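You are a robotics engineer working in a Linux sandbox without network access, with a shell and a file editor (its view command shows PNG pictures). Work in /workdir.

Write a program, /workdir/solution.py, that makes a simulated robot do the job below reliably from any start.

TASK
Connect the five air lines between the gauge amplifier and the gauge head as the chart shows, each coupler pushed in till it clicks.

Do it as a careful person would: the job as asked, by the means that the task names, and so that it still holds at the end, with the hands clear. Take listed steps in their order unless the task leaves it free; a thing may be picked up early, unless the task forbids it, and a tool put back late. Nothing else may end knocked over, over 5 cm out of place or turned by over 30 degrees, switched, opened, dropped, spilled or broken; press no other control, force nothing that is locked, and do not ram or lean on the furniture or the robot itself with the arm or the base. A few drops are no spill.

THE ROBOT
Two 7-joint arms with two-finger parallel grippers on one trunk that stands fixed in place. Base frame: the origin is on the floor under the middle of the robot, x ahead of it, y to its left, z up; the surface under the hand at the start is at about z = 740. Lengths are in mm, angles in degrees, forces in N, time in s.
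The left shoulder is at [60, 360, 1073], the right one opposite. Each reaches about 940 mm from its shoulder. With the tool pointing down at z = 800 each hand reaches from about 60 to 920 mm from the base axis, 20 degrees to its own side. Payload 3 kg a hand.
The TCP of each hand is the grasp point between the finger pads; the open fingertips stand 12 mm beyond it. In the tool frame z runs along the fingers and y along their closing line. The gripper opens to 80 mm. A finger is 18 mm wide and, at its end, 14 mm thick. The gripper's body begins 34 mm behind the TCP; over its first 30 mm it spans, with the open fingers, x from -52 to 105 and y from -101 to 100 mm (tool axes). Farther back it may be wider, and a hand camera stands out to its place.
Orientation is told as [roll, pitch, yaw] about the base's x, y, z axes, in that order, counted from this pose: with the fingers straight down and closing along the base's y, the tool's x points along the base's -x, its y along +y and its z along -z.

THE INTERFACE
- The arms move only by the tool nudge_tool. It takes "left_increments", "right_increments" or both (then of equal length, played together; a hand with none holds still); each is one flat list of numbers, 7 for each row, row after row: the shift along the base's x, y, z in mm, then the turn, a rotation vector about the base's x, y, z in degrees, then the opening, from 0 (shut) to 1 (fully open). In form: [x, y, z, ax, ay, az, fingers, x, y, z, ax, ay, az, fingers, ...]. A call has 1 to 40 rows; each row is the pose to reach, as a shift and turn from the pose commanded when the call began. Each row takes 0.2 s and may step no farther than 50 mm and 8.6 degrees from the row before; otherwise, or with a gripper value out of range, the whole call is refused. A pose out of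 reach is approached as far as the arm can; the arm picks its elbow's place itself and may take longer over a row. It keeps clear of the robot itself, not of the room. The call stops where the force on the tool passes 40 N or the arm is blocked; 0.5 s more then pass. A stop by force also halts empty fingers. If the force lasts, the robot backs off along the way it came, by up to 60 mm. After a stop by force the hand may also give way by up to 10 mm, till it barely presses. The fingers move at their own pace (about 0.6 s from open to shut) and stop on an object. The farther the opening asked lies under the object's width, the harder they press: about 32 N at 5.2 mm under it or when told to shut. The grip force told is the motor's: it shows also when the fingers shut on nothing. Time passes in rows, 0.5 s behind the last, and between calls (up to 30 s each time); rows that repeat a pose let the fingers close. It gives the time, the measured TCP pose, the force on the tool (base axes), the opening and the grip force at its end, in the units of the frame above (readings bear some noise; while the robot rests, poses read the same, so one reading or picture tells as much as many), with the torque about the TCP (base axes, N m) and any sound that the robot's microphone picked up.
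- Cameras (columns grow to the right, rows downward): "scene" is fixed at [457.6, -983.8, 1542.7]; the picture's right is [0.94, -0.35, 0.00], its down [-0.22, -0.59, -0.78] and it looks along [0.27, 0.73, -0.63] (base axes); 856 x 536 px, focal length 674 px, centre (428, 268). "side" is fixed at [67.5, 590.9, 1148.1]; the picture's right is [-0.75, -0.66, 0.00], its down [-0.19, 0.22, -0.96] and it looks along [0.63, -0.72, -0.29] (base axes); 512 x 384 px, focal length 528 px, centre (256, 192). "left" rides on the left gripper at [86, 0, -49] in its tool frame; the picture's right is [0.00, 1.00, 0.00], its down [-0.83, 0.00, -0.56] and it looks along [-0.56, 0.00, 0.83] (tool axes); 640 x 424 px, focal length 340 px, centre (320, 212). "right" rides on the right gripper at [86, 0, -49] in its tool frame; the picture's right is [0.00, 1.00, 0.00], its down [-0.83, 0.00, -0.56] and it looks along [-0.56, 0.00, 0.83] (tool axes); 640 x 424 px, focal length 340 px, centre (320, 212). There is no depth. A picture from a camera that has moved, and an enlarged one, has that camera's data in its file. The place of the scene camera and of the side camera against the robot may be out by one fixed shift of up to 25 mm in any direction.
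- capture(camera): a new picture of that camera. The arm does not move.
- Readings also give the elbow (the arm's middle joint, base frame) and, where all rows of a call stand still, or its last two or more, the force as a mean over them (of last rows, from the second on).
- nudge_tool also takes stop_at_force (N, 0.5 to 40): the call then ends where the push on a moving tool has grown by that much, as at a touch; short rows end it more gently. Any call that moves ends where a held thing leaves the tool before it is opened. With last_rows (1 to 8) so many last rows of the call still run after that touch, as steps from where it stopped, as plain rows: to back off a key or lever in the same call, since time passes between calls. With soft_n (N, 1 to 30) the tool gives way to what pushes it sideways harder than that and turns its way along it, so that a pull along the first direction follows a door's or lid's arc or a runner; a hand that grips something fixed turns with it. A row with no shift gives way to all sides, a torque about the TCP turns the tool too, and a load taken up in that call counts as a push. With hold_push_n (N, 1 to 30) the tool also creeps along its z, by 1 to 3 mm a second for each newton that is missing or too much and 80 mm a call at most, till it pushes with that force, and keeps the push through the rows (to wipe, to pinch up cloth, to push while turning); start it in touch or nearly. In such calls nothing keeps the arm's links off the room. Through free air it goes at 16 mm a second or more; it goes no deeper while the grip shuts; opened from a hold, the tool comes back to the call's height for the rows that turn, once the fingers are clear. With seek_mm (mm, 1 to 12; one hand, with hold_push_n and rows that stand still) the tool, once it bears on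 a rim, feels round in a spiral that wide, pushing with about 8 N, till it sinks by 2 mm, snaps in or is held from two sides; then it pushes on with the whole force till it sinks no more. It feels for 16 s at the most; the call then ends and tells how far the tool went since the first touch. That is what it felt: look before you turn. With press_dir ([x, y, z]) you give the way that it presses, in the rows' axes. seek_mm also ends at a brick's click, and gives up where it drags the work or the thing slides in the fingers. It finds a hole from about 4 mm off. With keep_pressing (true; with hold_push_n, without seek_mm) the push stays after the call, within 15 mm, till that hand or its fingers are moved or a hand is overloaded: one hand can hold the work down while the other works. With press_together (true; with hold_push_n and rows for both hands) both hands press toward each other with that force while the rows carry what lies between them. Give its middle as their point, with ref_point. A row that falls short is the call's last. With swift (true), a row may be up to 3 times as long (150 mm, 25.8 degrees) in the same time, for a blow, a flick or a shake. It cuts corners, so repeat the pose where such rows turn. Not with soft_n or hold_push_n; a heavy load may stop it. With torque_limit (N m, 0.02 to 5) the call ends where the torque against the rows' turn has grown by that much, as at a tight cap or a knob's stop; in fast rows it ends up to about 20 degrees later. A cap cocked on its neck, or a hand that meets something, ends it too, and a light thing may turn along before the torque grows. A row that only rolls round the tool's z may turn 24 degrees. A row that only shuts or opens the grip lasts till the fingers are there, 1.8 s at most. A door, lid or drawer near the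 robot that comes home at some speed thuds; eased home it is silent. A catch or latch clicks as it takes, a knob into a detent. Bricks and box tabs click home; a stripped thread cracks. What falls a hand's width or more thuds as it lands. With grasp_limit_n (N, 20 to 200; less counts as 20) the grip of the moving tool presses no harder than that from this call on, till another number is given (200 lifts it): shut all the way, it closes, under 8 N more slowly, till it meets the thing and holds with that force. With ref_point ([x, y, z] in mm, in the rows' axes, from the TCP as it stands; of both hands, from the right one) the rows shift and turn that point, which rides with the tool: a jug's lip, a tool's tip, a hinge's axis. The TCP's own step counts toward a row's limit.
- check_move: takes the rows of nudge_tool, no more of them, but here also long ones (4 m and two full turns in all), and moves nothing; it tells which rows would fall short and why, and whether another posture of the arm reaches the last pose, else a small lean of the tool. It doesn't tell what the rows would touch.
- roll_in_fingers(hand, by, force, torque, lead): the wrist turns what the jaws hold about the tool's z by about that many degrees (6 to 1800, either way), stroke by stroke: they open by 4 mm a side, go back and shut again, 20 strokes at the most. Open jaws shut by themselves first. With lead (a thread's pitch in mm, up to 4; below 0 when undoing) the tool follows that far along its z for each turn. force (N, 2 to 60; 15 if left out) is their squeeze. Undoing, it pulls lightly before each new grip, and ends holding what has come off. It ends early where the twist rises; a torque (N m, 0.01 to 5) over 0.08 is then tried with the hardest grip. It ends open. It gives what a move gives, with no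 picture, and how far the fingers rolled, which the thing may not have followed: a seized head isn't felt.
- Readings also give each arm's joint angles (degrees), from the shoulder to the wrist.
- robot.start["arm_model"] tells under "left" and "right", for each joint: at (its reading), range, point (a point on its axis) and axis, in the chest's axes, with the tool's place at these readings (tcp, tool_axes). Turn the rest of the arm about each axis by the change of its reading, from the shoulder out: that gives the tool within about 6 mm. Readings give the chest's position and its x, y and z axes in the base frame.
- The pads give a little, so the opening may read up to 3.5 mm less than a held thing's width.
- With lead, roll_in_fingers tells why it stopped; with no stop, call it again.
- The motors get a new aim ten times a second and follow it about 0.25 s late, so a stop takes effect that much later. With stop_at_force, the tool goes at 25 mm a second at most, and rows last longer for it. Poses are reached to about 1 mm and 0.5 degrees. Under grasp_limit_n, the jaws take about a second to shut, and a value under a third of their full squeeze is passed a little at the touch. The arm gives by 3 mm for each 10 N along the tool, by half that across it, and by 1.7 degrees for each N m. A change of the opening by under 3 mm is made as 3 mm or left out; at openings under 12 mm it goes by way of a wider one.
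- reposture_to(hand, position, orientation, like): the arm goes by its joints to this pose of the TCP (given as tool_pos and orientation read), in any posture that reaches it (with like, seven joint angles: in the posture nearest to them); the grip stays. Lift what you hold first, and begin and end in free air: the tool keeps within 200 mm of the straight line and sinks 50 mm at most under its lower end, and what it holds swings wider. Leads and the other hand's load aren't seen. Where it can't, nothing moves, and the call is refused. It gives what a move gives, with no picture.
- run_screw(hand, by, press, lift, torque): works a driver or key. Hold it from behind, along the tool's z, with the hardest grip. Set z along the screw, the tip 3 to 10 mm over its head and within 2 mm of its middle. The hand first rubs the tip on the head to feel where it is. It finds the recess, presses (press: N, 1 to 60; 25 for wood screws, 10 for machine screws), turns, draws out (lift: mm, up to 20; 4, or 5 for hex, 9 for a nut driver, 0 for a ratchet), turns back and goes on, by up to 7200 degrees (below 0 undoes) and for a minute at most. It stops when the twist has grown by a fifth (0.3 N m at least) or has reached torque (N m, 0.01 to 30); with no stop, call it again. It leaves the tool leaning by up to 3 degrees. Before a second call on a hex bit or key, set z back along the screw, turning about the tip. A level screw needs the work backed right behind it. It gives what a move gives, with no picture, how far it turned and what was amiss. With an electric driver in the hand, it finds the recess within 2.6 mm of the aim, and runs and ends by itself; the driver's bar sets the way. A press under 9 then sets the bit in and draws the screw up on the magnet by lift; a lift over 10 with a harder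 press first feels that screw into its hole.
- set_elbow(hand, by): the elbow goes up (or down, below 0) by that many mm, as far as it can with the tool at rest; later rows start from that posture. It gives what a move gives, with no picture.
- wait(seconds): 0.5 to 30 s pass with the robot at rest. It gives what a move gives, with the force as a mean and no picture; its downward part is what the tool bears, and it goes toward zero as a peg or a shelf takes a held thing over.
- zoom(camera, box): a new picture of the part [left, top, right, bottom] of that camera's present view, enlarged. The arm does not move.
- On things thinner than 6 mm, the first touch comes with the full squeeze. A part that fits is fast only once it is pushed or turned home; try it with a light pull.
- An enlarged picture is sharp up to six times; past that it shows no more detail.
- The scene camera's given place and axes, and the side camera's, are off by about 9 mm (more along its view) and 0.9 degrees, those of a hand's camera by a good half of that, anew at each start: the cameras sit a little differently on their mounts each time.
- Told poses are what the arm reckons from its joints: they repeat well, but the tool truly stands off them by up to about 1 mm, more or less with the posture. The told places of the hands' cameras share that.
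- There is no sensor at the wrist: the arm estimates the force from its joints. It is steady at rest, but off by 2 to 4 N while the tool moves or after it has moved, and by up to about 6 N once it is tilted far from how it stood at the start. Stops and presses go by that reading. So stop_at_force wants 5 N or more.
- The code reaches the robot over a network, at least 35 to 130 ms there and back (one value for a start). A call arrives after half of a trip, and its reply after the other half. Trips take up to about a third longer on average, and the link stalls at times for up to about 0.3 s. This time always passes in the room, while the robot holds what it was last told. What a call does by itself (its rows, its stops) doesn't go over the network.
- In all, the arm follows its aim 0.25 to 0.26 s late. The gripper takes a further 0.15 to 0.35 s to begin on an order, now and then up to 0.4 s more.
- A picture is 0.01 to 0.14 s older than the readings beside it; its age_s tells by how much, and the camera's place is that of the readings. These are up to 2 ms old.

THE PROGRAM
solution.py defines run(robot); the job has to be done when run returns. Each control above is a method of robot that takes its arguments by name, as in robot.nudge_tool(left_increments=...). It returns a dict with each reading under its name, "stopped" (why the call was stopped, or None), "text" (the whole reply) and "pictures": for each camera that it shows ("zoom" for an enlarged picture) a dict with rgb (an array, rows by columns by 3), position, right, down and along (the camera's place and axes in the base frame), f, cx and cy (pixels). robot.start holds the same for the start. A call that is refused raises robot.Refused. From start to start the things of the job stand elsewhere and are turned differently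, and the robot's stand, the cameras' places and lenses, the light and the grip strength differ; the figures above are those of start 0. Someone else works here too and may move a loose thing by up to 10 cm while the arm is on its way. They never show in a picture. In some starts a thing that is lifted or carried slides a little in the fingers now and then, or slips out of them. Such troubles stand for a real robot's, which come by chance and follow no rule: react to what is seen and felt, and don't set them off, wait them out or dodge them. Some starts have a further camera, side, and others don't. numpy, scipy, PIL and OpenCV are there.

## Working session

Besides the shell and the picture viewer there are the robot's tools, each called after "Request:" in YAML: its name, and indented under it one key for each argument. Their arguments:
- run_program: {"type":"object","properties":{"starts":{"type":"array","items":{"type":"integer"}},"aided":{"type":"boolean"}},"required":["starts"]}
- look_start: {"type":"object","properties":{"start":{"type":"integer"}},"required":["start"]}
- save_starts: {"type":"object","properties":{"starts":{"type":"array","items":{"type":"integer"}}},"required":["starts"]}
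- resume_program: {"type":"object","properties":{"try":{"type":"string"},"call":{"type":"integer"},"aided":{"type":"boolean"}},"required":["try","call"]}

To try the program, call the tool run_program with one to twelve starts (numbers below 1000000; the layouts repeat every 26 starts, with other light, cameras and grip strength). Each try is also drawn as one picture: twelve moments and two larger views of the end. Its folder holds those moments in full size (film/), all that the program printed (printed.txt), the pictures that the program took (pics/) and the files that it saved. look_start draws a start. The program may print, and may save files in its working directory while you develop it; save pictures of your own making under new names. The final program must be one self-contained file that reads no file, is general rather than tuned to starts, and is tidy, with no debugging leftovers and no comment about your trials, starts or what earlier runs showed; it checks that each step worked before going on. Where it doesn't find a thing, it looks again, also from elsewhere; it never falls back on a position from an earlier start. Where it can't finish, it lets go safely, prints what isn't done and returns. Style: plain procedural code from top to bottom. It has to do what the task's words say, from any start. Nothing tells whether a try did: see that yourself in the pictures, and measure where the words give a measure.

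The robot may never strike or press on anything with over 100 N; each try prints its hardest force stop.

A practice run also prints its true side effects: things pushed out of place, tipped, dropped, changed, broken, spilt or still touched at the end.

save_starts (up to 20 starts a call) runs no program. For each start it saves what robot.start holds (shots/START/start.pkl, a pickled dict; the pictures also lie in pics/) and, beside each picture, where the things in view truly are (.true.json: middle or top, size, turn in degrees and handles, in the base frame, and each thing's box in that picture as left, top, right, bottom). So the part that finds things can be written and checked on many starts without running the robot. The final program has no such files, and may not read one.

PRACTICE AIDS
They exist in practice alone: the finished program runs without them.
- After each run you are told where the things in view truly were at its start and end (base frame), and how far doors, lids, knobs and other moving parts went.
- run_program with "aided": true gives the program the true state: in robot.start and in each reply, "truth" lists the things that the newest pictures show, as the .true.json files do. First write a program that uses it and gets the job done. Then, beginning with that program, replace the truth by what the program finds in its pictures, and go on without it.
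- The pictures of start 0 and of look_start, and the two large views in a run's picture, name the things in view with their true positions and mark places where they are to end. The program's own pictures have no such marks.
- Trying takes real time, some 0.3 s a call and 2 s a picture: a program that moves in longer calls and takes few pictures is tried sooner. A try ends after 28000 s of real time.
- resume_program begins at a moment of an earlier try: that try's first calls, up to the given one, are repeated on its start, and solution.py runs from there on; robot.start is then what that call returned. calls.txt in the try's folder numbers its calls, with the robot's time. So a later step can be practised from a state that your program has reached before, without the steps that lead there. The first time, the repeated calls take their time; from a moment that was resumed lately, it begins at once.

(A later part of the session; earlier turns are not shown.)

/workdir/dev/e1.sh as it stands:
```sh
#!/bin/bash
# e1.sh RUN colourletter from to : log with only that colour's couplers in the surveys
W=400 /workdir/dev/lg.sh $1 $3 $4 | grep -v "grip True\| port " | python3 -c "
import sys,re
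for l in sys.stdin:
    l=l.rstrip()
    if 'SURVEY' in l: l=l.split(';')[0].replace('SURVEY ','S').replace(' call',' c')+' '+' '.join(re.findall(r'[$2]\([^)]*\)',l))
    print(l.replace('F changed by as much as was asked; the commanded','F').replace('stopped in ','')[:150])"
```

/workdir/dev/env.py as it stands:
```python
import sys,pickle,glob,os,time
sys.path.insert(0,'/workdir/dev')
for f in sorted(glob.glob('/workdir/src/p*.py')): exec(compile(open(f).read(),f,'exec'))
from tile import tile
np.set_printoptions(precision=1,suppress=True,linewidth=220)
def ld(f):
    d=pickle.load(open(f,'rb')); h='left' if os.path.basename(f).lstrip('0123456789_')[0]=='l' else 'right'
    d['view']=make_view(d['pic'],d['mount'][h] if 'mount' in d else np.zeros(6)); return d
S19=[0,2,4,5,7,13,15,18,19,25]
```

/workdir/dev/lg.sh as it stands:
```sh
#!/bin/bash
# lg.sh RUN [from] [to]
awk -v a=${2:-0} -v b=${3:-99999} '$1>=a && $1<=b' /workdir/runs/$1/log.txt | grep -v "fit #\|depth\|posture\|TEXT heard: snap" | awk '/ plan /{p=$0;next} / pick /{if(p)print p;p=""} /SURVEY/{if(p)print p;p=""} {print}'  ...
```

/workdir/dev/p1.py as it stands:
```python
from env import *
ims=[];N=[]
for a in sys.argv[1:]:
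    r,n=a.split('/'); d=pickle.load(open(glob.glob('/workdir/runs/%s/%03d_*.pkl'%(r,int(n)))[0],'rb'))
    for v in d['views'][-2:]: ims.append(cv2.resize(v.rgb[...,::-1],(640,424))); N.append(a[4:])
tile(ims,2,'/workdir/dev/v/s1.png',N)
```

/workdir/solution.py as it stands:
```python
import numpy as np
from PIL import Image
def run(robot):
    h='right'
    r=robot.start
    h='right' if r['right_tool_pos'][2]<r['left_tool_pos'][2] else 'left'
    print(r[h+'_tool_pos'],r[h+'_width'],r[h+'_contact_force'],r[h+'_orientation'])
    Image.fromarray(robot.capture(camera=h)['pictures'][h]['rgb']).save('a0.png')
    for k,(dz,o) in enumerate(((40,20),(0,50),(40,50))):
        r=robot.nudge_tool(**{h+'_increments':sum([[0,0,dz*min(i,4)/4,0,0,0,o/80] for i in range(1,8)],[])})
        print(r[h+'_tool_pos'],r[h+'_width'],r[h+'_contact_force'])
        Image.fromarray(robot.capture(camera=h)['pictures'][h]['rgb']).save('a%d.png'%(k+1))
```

View /workdir/dev/v/s1.png

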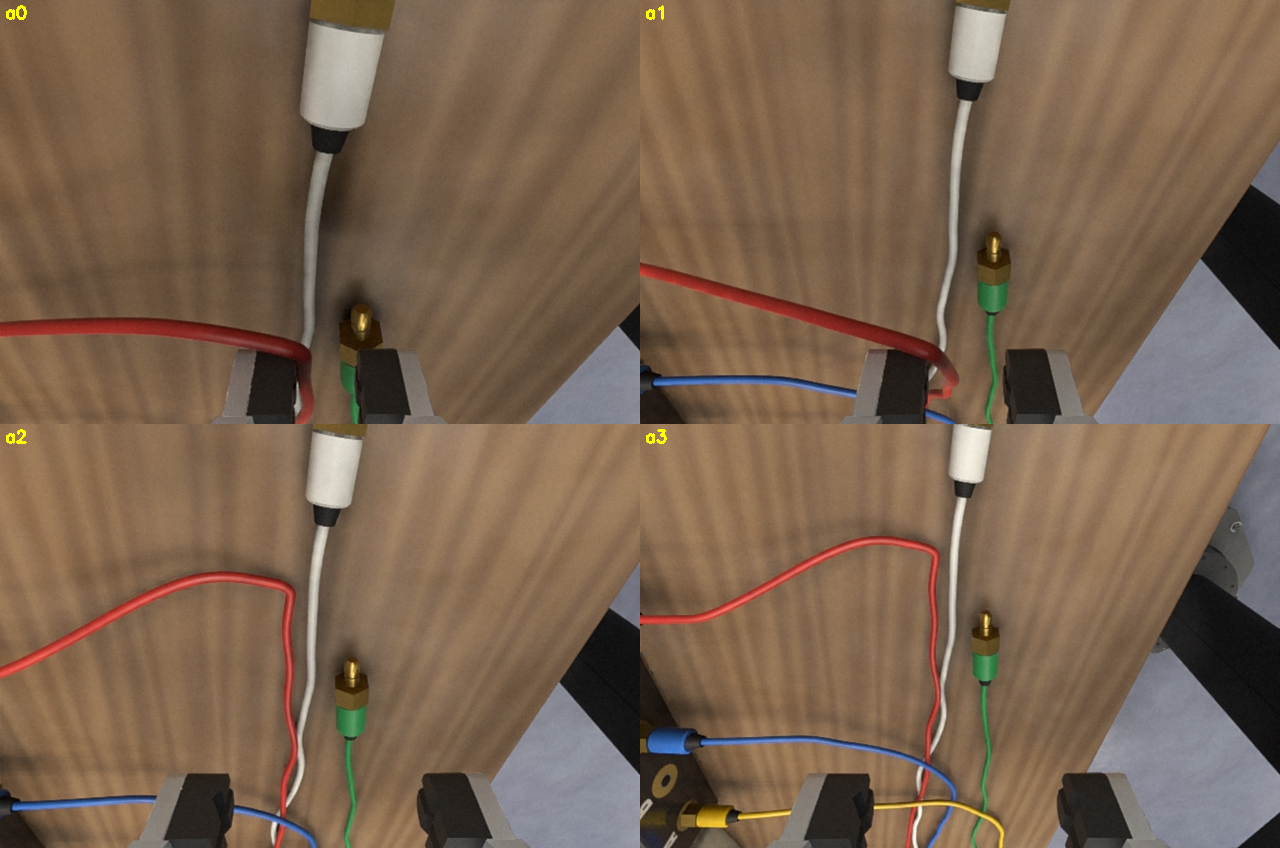

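```bash
cd /workdir && cp dev/sol_026.py solution.py; awk '$1>=409 && $1<=423' runs/026_start85/log.txt | cut -c1-170;  dev/e1.sh 026_start85 yg 750 1290 | grep -v "PLUG.*True True" | awk '/ plan .*direct/{p=$0;getline;if($0!~/pick/ || $0~/None/){print p;print};next}{print}' | head -70
```

```text
 409.4 SURVEY #18 call 235 1 in; b(705,318,82|0.8) b(602,-225,-97|0.8) g(640,180,82|0.9) g(624,-374,-90|0.7) r(473,219,82|0.8) r(480,-332,-90|0.7) w(689,-370,-75|0.9) w(5
 409.4  posture yellow gauge head ['right', -8, 0, 12]
 409.4   plan right sleeve rpy [-6. -8. 76.] z 756.7 open 26 cost 11 direct
 414.3  pick yellow None
 418.1 SURVEY #19 call 240 1 in; b(705,318,82|0.8) b(602,-225,-97|0.8) g(640,180,82|1.0) g(622,-374,-90|0.7) r(473,221,82|0.8) r(480,-332,-90|0.7) w(690,-371,-75|0.9) w(5
 418.1  posture yellow gauge head ['right', -8, 0, 12]
 418.1   plan right sleeve rpy [-6. -8. 68.] z 756.7 open 26 cost 11 direct
 422.8  pick yellow None
 752.6 S#55 c 409 5 in g(621,-360,-97) g(552,184,105) y(587,233,52)
 761.7 STOP call 415 row 7 (left hand): F p [(([552.7, 172. , 766.5]), ([ 0.8, -0.1, 2.5]))]
 760.3 plan left sleeve rpy [ -6. -10. 97.] z 760.6 open 27 cost 84 direct
 766.1 pick green None
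 773.6 S#58 c 421 5 in g(622,-361,-97) g(553,183,105) y(588,232,52)
 783.0 STOP call 427 row 7 (left hand): F p [(([553.9, 173.1, 765.6]), ([-0.9, 0. , 2.4]))]
 781.5 plan left sleeve rpy [-6. 1. 96.] z 759.6 open 27 cost 89 direct
 787.4 pick green None
 794.1 S#61 c 433 5 in g(622,-361,-97) g(552,183,112) y(588,232,52)
 810.1 RAKED left [583.1 134.3 754.8] 55
 794.1 plan left hose rpy [ 0. 0. 57.] z 752.8 open 24 cost 134
 813.2 S#62 c 442 5 in g(622,-348,-90) g(504,178,82) y(588,234,37)
 872.8 S#67 c 471 6 in g(503,178,82) y(588,234,37)
 872.8 plan None
 875.5 S#68 c 474 6 in g(503,178,82) y(586,236,45)
 875.5 plan None
 878.5 S#69 c 477 6 in g(503,178,82) y(586,236,45)
 884.1 plan left hose rpy [ 0. 0. 46.] z 752.8 open 24 cost 101
 892.0 pick hose yellow width 3.0 at [531.4 209.8 753.3]
 892.0 tow to [465. -40. 753.3] 287
 904.0 STOP call 485 row 6 (left hand): F p [(([465.7, -40.5, 756.7]), ([-1.9, 0.6, 3.2]))]
 908.4 LAID yellow [465.8 -40.3 786.4]
 911.8 S#70 c 490 6 in g(472,173,97) y(492,14,75)
 958.3 S#75 c 513 7 in g(468,177,105) y(490,18,75)
 965.0 plan left sleeve rpy [ -0. 19. -75.] z 759.0 open 27 cost 71
 970.0 pick red width 13.6 z 759.2
 979.0 LAID red [507.8 214.5 790.8]
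 982.9 S#78 c 527 7 in g(458,193,127) y(505,28,75)
1031.6 S#83 c 552 8 in g(458,193,127) y(505,30,75)
1036.8 plan right hose rpy [ 0. 0. 58.] z 752.8 open 16 cost 83
1044.0 pick hose yellow width 2.8 at [462.5 -44.4 752.5]
1044.0 tow to [ 480. -140. 752.5] 133
1054.0 LAID yellow [ 479.7 -140.6 783.5]
1057.5 S#84 c 565 8 in g(458,193,127) y(509,-60,82)
1062.6 plan right hose rpy [ 0. 0. 79.] z 752.8 open 16 cost 90
1069.8 pick hose yellow width 3.0 at [ 474.8 -140.4 752.6]
1069.8 tow to [ 480. -220. 752.6] 109
1079.0 LAID yellow [ 480.5 -220.2 783.8]
1082.8 S#85 c 578 8 in g(458,193,127) y(487,-135,97)
1140.0 S#90 c 604 9 in y(487,-135,97)
1146.1 plan right hose rpy [ 0. 0. 70.] z 752.8 open 16 cost 78
1154.3 pick hose yellow width 2.8 at [ 491.1 -174.4 753.3]
1154.3 tow to [ 510. -260. 753.3] 108
1163.9 LAID yellow [ 509.9 -259.8 783.5]
1167.5 S#91 c 617 9 in y(482,-226,135)
1171.8 plan right hose rpy [ 0. 0. 105.] z 752.8 open 16 cost 80
1179.5 pick hose yellow width 2.8 at [ 510.5 -268.5 753. ]
1179.5 tow to [ 615. -280. 753.] 137
1185.4 STOP call 625 row 6 (right hand): F passed its limit at 40 N [(([ 614.7, -280.7, 757.1]), ([ 1. , -0.6, -2.2]))]
1189.8 LAID yellow [ 614.8 -280.4 787.8]
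1196.6 S#92 c 631 9 in y(569,-247,150)
1200.7 plan right hose rpy [ 0. 0. -42.] z 752.8 open 16 cost 89
1209.4 pick hose yellow width 2.8 at [ 615. -281.8 752.7]
1209.4 tow to [ 465. -140. 752.7] 137
1223.9 LAID yellow [ 464.6 -140.3 783.1]
1236.4 S#93 c 653 9 in y(564,11,26)
1242.7 plan left hose rpy [ 0. 0. -118.] z 752.8 open 24 cost 108
1250.2 pick hose yellow width 2.8 at [461.5 -27.6 753.3]
1250.2 tow to [ 465. -160. 753.3] 173
1250.2 STOP call 660 row 4 (left hand): F p [(([466.6, -57.2, 774.7]), ([ 1.9, 3.1, -1.4]))]
1259.8 LAID yellow [461. -27.9 784.4]
1274.3 S#94 c 676 9 in y(569,11,28)
1274.3 plan None
1286.9 S#95 c 688 9 in y(568,11,28)
```

```bash
cd /workdir && dev/e1.sh 026_start91 b 60 520 | head -70
```

```text
 64.1 box head True [786.6 -74.8 768.7] 1.6 -0.1
 67.0 S#1 c 49 0 in b(743,255,97) b(785,-298,-82)
 83.6 RAKED left [763.2 201.6 754.8] 58
 67.0 plan None
 86.8 S#2 c 58 0 in b(677,256,82) b(784,-284,-82)
 94.3 plan left sleeve rpy [-6. -5. 80.] z 760.0 open 26 cost 19 direct
 99.4 pick blue width 13.3 z 760.9
 105.9 grip False 13.3 [-10.3 1.1 12.7] -4.3/-8
 121.1 REGRIP 13.9 [811.6 191.5 814. ]
 154.7 PLUG blue amp True True
 157.9 S#12 c 94 1 in b(767,-210,-67)
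 165.9 plan right hex rpy [ 21. -1. -72.] z 761.0 open 21 cost 64 direct
 172.1 pick blue width 14.2 z 760.7
 181.4 grip False 14.2 [ 1.8 -0.4 12.1] -0.6/-8
 202.4 REGRIP 13.9 [ 801.2 -154.2 815.3]
 209.4 grip False 13.9 [-12.8 0.3 5.9] 2.4/-8
 225.4 REGRIP 14.2 [ 798.6 -154.8 814.9]
 246.7 PLUG blue head True False
 250.1 S#27 c 135 2 in 
 286.6 AGAIN blue head False
 290.0 S#29 c 153 2 in 
 304.1 AGAIN blue head False
 307.5 S#31 c 162 2 in 
 321.8 AGAIN blue head False
 325.2 S#33 c 171 2 in 
 339.8 AGAIN blue head False
 343.2 S#35 c 180 2 in 
 357.8 AGAIN blue head False
 361.2 S#37 c 189 2 in 
 375.9 AGAIN blue head False
 379.3 S#39 c 198 2 in 
 394.0 AGAIN blue head False
 397.4 S#41 c 207 2 in 
 412.2 AGAIN blue head False
 415.7 S#43 c 216 2 in 
 430.4 AGAIN blue head False
 433.8 S#45 c 225 2 in 
 448.5 AGAIN blue head False
 451.9 S#47 c 234 2 in 
 466.5 AGAIN blue head False
 469.9 S#49 c 243 2 in 
 484.7 AGAIN blue head False
 488.1 S#51 c 252 2 in 
 502.9 AGAIN blue head False
 506.4 S#53 c 261 2 in 
```

```bash
cd /workdir && awk '$1>=202 && $1<=305' runs/026_start91/log.txt | sed 's/array//g' | cut -c1-150 | head -60;  python3 dev/p1.py 026_start91/27 026_start91/26 026_start91/28; ls runs/026_start91/02[3-9]*
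```

```text
 202.4   REGRIP 13.9 [ 801.2 -154.2  815.3]
 209.4   port #20 blue gauge head True [786.8 -74.8 768.7]
 209.4   fit #21 hand blue [750.3 -51.8 877.1] d [ 3.  -0.2  3.7] c 0.79 err [-3.6 -0.7  0.8] yaw 7 tilt 10/15
 209.4   grip False 13.9 [-12.8   0.3   5.9] 2.4/-8
 221.8   fit #22 hand blue [ 810.  -150.7  806.9] d [-9.   3.4 -1.3] c 0.59 err [-14.1   9.8  -1.5] yaw 36 tilt 3/5
 221.8   fit #23 hand blue [ 808.6 -150.9  807.3] d [ 0.7  3.3 -0.9] c 0.55 err [-15.5   9.7  -1.3] yaw 36 tilt 2/5
 221.8   fit #24 hand blue [ 801.5 -151.6  809.2] d [4.5 2.8 1. ] c 0.55 err [-23.1   8.7   0.1] yaw 33 tilt -0/5
 225.4   REGRIP 14.2 [ 798.6 -154.8  814.9]
 231.0   port #25 blue gauge head True [786.7 -74.7 768.7]
 231.0   fit #26 hand blue [750.  -99.3 875.9] d [0.7 0.9 2.8] c 0.68 err [-9.8  3.   2.1] yaw 10 tilt 1/6
 231.0   grip True 14.2 [-12.1  -0.9   4.2] -6.6/-8
 238.5    depth 3.1 [1.2 1.7 0.4] 13.9
 238.5    depth 3.1 [1.2 1.7 0.4] 13.9
 240.9    depth -6.4 [-6.1  2.5  1.3] 13.9
 243.3    depth -10.7 [-5.6  3.4  0.5] 13.9
 246.7  PLUG blue gauge head True False
 250.1 SURVEY #27 call 135 2 in; g(585,258,89|0.9) g(557,-294,-90|0.9) r(540,354,89|0.9) r(513,-198,-90|0.9) w(606,-141,-90|1.1) w(616,414,89|1.0) y(7
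 250.1  posture blue gauge head ['right', -8, 0, 12]
 254.5   port #28 blue gauge head True [791.4 -74.2 768.7]
 261.5    depth 3.0 [-0.2  0.4 -0.1] 13.6
 263.9    depth -3.9 [-10.8   2.9   1.9] 12.8
 266.3    depth -4.2 [-6.7  1.7  0.7] 12.8
 268.7    depth -4.2 [-6.7 -0.   0.8] 12.8
 271.1    depth -4.4 [-10.8  -1.6   2.4] 12.5
 273.5    depth -4.5 [-10.6  -1.    2.9] 12.5
 275.9    depth -4.7 [-11.5  -0.3   3.1] 12.5
 278.3    depth -5.5 [-16.7  -0.8   3.6] 12.5
 280.7    depth -5.9 [-16.3   1.    3. ] 12.5
 283.1    depth -7.1 [-13.7  -0.4   2.5] 12.5
 286.6  AGAIN blue gauge head False
 290.0 SURVEY #29 call 153 2 in; g(585,258,89|1.0) g(553,-293,-97|0.9) r(540,354,89|0.9) r(513,-199,-90|0.9) w(606,-141,-90|1.1) w(616,416,89|1.0) y(7
 290.0  posture blue gauge head ['right', -8, 0, 12]
 294.3   port #30 blue gauge head True [794.3 -72.9 768.7]
 304.1  AGAIN blue gauge head False
runs/026_start91/023_hand.pkl
runs/026_start91/024_hand.pkl
runs/026_start91/025_port.pkl
runs/026_start91/026_hand.pkl
runs/026_start91/027_survey.pkl
runs/026_start91/028_port.pkl
runs/026_start91/029_survey.pkl
```

View /workdir/dev/v/s1.png

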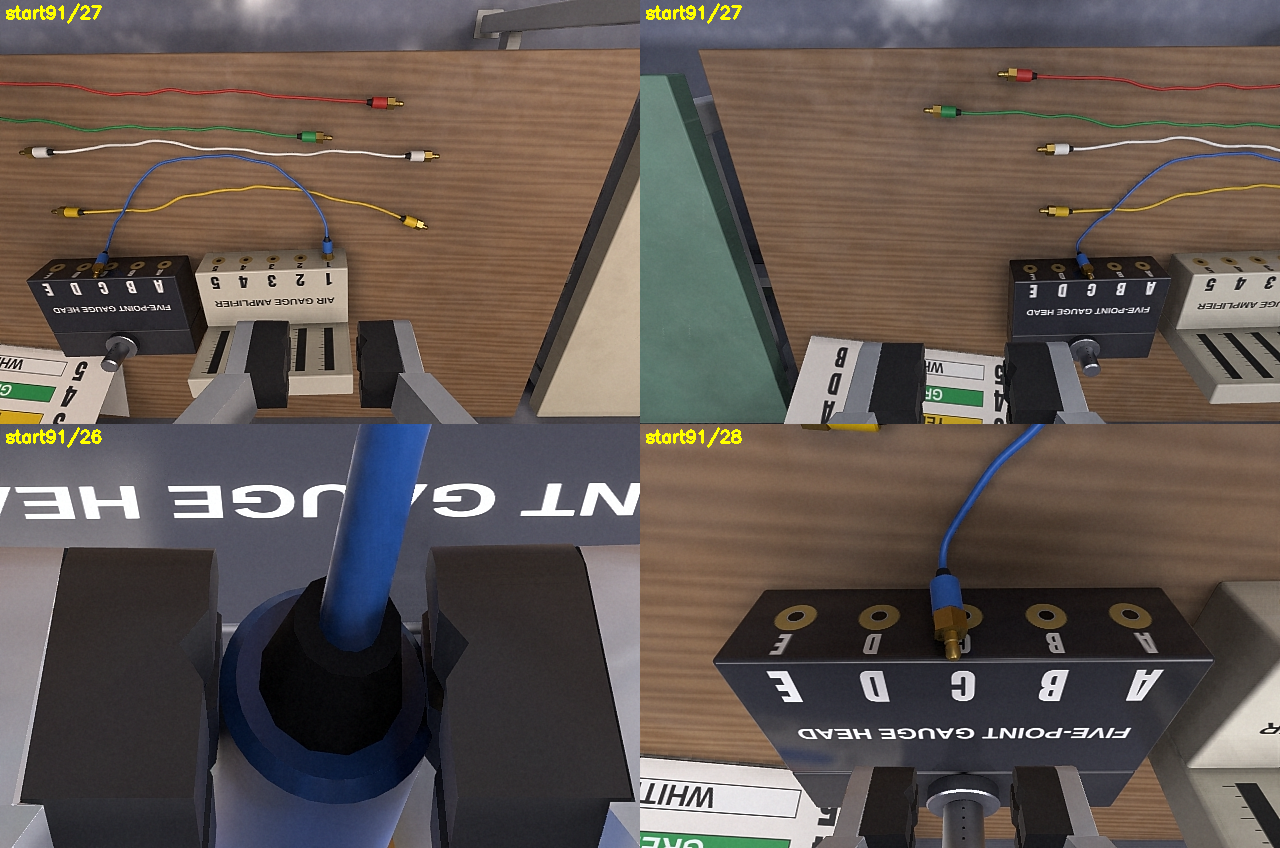

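```bash
cd /workdir && cat > dev/rg.py <<'E'
import re,glob,sys
for f in sorted(glob.glob('/workdir/runs/%s/log.txt'%sys.argv[1])):
    L=open(f).read().split('\n')
    for i,l in enumerate(L):
        if 'REGRIP' in l:
            fits=[x for x in L[i-5:i] if 'fit #' in x and ' hand ' in x][-3:]
            b=max(fits,key=lambda x:float(re.search(r' c ([\d.]+)',x)[1])) if fits else ''
            k=fits.index(b) if fits else 0
            why=[x for x in L[:i] if 'grip False' in x][-1].split('False')[1]
            nxt=next(x for x in L[i+1:] if ' grip ' in x or 'PLUG' in x)
            e=[x for x in L[i+1:i+4] if 'fit #' in x and ' hand ' in x]
            m=re.search(r' d \[\s*([-\d.]+).* c ([\d.]+) err \[\s*([-\d.]+)\s+([-\d.]+).*yaw (\S+)',b)
            print(f[-10:-8],l.split()[0],re.sub(r'\s+',' ',why),'| slid %.0f c %s err %s side %s yaw %s'%(11*k-float(m[1]),*m.groups()[1:]) if m else '','|',l.split()[2],nxt.split()[2],e and re.sub(r'\s+',' ',e[0].split('err')[1]))
E
python3 dev/rg.py '026*'
```

```text
81 79.8  13.3 [-10.2 0.5 12.4] -0.5/-8 | slid 22 c 0.66 err -24. side 6.6 yaw 30 | 2.7 yellow []
81 135.8  13.7 [-11. 0.5 9.5] -8.7/-8 | slid -1 c 0.72 err -0.4 side 0.7 yaw 6 | 13.7 True  [-1.6 -1.2 1.3] yaw 0 tilt 5/4
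81 269.4  14.0 [-12.1 1.1 5.8] 1.4/-8 | slid 25 c 0.65 err -27.5 side 5.5 yaw 26 | 8.2 False  [-30.1 1.7 0.7] yaw 5 tilt 3/0
81 289.3  8.2 [-11.8 0.2 6.6] -8.0/-8 | slid 14 c 0.60 err -30.1 side 1.7 yaw 5 | 2.7 blue []
81 387.2  13.7 [-10.4 0.3 11.7] -8.8/-8 | slid 1 c 0.73 err -1.2 side -0.2 yaw 2 | 14.0 True  [-1.8 -1.5 0.7] yaw -1 tilt 2/2
82 142.8  13.6 [-10.8 -0.1 10.1] -5.0/-8 | slid 21 c 0.71 err -23.7 side -1.4 yaw -17 | 2.7 yellow []
82 192.3  13.6 [-9.8 -0.2 11.7] -4.8/-8 | slid -1 c 0.66 err -1.4 side -1.5 yaw -8 | 13.9 True  [-2.7 0.6 -0.4] yaw -0 tilt 3/3
82 562.0  13.6 [-11. -0.5 10.2] -13.9/-15 | slid -1 c 0.74 err -3.3 side 0.4 yaw 1 | 13.9 True  [-2.5 0.7 0.1] yaw 0 tilt 1/3
84 81.7  12.7 [-10.3 0.3 13.9] -8.6/-8 | slid -6 c 0.70 err -2.2 side 0.1 yaw 1 | 13.8 True  [-2.8 -0.3 0.1] yaw -1 tilt 3/3
84 169.0  13.6 [-9.2 -0.3 6.5] 1.8/-8 | slid 3 c 0.60 err -5.5 side -7.6 yaw -21 | 14.3 True  [-7.4 -0.6 -6.4] yaw -13 tilt -7/-22
84 287.3  13.2 [-10.5 -0.8 11.2] -15.7/-15 | slid 24 c 0.57 err -28.3 side 3.2 yaw -2 | 2.3 yellow []
84 399.4  13.5 [-10. -0.4 10. ] -5.4/-8 | slid 21 c 0.67 err -22.7 side 4.9 yaw 22 | 5.9 blue []
84 579.4  13.5 [-10.3 -0.7 10.4] -6.9/-8 | slid 16 c 0.66 err -19.5 side 4.6 yaw 13 | 6.4 False  [-22.2 3.6 -2.4] yaw 24 tilt -3/-7
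84 602.0  6.3 [-11.6 0.1 6.9] -7.9/-8 | slid 27 c 0.65 err -45.5 side -1.6 yaw 17 | 2.8 white []
84 719.6  13.8 [-11.7 0.2 7. ] -1.9/-15 | slid -2 c 0.71 err 0.5 side 0.6 yaw 7 | 13.6 True  [-1. 0.2 -0.5] yaw 6 tilt 1/3
84 860.1  13.5 [-11.8 0.1 11.1] -11.8/-15 | slid -0 c 0.64 err -0.2 side 0.2 yaw 1 | 13.8 True  [-1.7 0.3 0.1] yaw 0 tilt 3/2
85 619.5  13.6 [-10. 0.5 10.4] -9.8/-8 | slid 23 c 0.64 err -20.9 side 1.5 yaw 12 | 14.0 False  [-11.4 -0.3 -2.7] yaw 4 tilt -11/-16
85 640.0  14.0 [-8.9 1.3 3. ] -18.4/-8 | slid 23 c 0.64 err -35.3 side 1.9 yaw 15 | 2.8 blue []
86 130.9  13.7 [-7.7 0.8 7.9] -4.3/-8 | slid -3 c 0.86 err -0.9 side 1. yaw 2 | 13.9 True  [-0.7 0.1 1.2] yaw -1 tilt 4/3
87 83.8  12.9 [-10.8 0.2 12.9] -8.3/-8 | slid 16 c 0.66 err -19. side 4.3 yaw 18 | 6.5 False  [-24.4 3.9 0.7] yaw 19 tilt 0/0
87 108.1  6.7 [-11.7 -0.1 7.4] -8.0/-8 | slid 23 c 0.58 err -40.7 side 7.2 yaw 19 | 2.7 yellow []
87 453.9  13.5 [-11.1 -0. 10.1] -5.5/-8 | slid 23 c 0.62 err -24.2 side -3.1 yaw -14 | 2.5 red []
87 504.9  13.3 [-11.6 0.2 11.6] -5.5/-8 | slid -0 c 0.61 err -2. side -1.1 yaw -2 | 13.7 True  [-1. -0.2 0.7] yaw 3 tilt 2/3
87 664.8  13.7 [-11.4 -0.2 5.9] 2.0/-8 | slid 10 c 0.84 err 0.7 side -1.5 yaw -3 | 13.7 True  [-0.9 -0.1 0.2] yaw -0 tilt -1/0
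87 806.9  12.9 [-10.4 0.3 12.9] -6.8/-8 | slid 22 c 0.65 err -23.5 side -3.8 yaw -16 | 2.5 green []
88 82.0  13.2 [-10.6 0.7 11.5] -1.1/-8 | slid -2 c 0.66 err -0.1 side 1.6 yaw 6 | 13.7 True  [-1.7 -0.5 0.9] yaw 0 tilt 4/4
88 276.3  13.7 [-10.9 -0.7 5.9] -0.3/-15 | slid -1 c 0.75 err -1.1 side -0.2 yaw -4 | 13.7 True  [-2.4 1. -0.9] yaw 1 tilt 1/3
88 392.1  13.7 [-10.9 0. 6.3] 2.1/-8 | slid -2 c 0.64 err -0.5 side 0. yaw -1 | 13.7 True  [-0.4 -0.3 1.4] yaw -1 tilt 3/2
88 460.8  13.4 [-9.8 -0.6 10.4] -4.3/-8 | slid 1 c 0.64 err -2. side 1.1 yaw 5 | 13.7 True  [-1.5 1.2 -1.4] yaw 3 tilt 6/7
89 392.6  13.6 [-10.1 0.3 10.5] -5.8/-8 | slid 20 c 0.62 err -20.1 side -5.9 yaw -13 | 6.8 False  [-22. -3.4 -0.1] yaw -9 tilt -2/0
89 412.5  6.8 [-10.8 -0. 7.2] -8.0/-8 | slid 19 c 0.56 err -40.4 side 1.5 yaw -3 | 2.9 blue []
89 556.4  16.1 [-5.7 -5.5 10.9] -8.1/-8 | slid 1 c 0.66 err -0.1 side 0.2 yaw 0 | 13.9 True  [ 0. 0.7 -1. ] yaw 0 tilt 1/3
89 678.4  13.6 [-12.8 -0.1 10.8] -6.8/-8 | slid 0 c 0.66 err -0.6 side -0.6 yaw -1 | 14.1 True  [0.7 0.1 0.8] yaw 1 tilt 3/2
89 807.4  13.9 [-9.5 -0.6 6.3] -8.8/-15 | slid -1 c 0.72 err 0.5 side 0.5 yaw 0 | 13.9 True  [-1.1 0.4 0.6] yaw -0 tilt 2/1
91 121.1  13.3 [-10.3 1.1 12.7] -4.3/-8 | slid -2 c 0.82 err -0.7 side 0.1 yaw 2 | 13.9 True  [-1.6 -0.7 0. ] yaw -1 tilt 3/3
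91 202.4  14.2 [ 1.8 -0.4 12.1] -0.6/-8 | slid 7 c 0.62 err -5.5 side 2.6 yaw 16 | 13.9 False  [-3.6 -0.7 0.8] yaw 7 tilt 10/15
91 225.4  13.9 [-12.8 0.3 5.9] 2.4/-8 | slid 9 c 0.59 err -14.1 side 9.8 yaw 36 | 14.2 True  [-9.8 3. 2.1] yaw 10 tilt 1/6
91 617.4  13.6 [-9.3 0.2 11.1] -12.0/-15 | slid -1 c 0.72 err -2.4 side 4.2 yaw 14 | 13.9 True  [-3.1 -0.4 1.2] yaw 3 tilt 4/5
97 124.9  15.7 [10.6 -0.2 9.1] -8.1/-8 | slid 8 c 0.70 err 0.9 side -1.3 yaw -5 | 13.7 False  [-0.8 -0.6 -0.5] yaw -5 tilt 8/10
97 145.7  13.7 [-6.5 0.1 6.4] 0.2/-8 | slid 21 c 0.64 err -23.9 side -4. yaw -22 | 2.3 yellow []
97 203.4  13.4 [-11.1 -0. 8.4] -0.7/-8 | slid 21 c 0.65 err -22.4 side -3.2 yaw -18 | 2.3 yellow []
97 260.2  13.4 [-10.3 0.1 10. ] -8.3/-8 | slid 21 c 0.66 err -23.6 side -4.8 yaw -22 | 2.3 yellow []
97 317.6  13.4 [-11.5 0.3 10.4] -8.8/-8 | slid 21 c 0.65 err -23.9 side -4.1 yaw -21 | 2.3 yellow []
97 373.8  13.5 [-11.1 -0.1 10.9] -4.4/-8 | slid 22 c 0.59 err -28.5 side 4.7 yaw 25 | 7.0 False  [-22.5 6.1 -0.4] yaw 17 tilt 1/1
97 395.0  7.0 [-11.5 0.2 6.8] -8.1/-8 | slid 21 c 0.59 err -39.9 side 2.1 yaw 13 | 6.2 False  [-26.9 6.5 -1.1] yaw 16 tilt -1/1
97 419.3  6.2 [-11.7 0.6 6.5] -8.2/-8 | slid 23 c 0.57 err -43.7 side 2.2 yaw 12 | 5.7 blue []
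97 823.4  13.3 [-11.8 -0.1 12.6] -10.3/-8 | slid 3 c 0.63 err 0.1 side -0.8 yaw -2 | 13.8 True  [-0.5 -0.9 0.3] yaw 0 tilt 2/1
97 1122.1  13.7 [-7.5 -0.1 6.8] -6.4/-8 | slid 16 c 0.73 err 1. side -0.8 yaw -1 | 15.9 False  [ 0.6 0.8 -0.1] yaw 3 tilt 0/0
97 1141.0  15.9 [-11.6 0.4 7.4] -8.3/-8 | slid 8 c 0.72 err 0.6 side 0.8 yaw 3 | 13.8 True  [-2.2 -0.5 0.5] yaw 2 tilt 1/1
```

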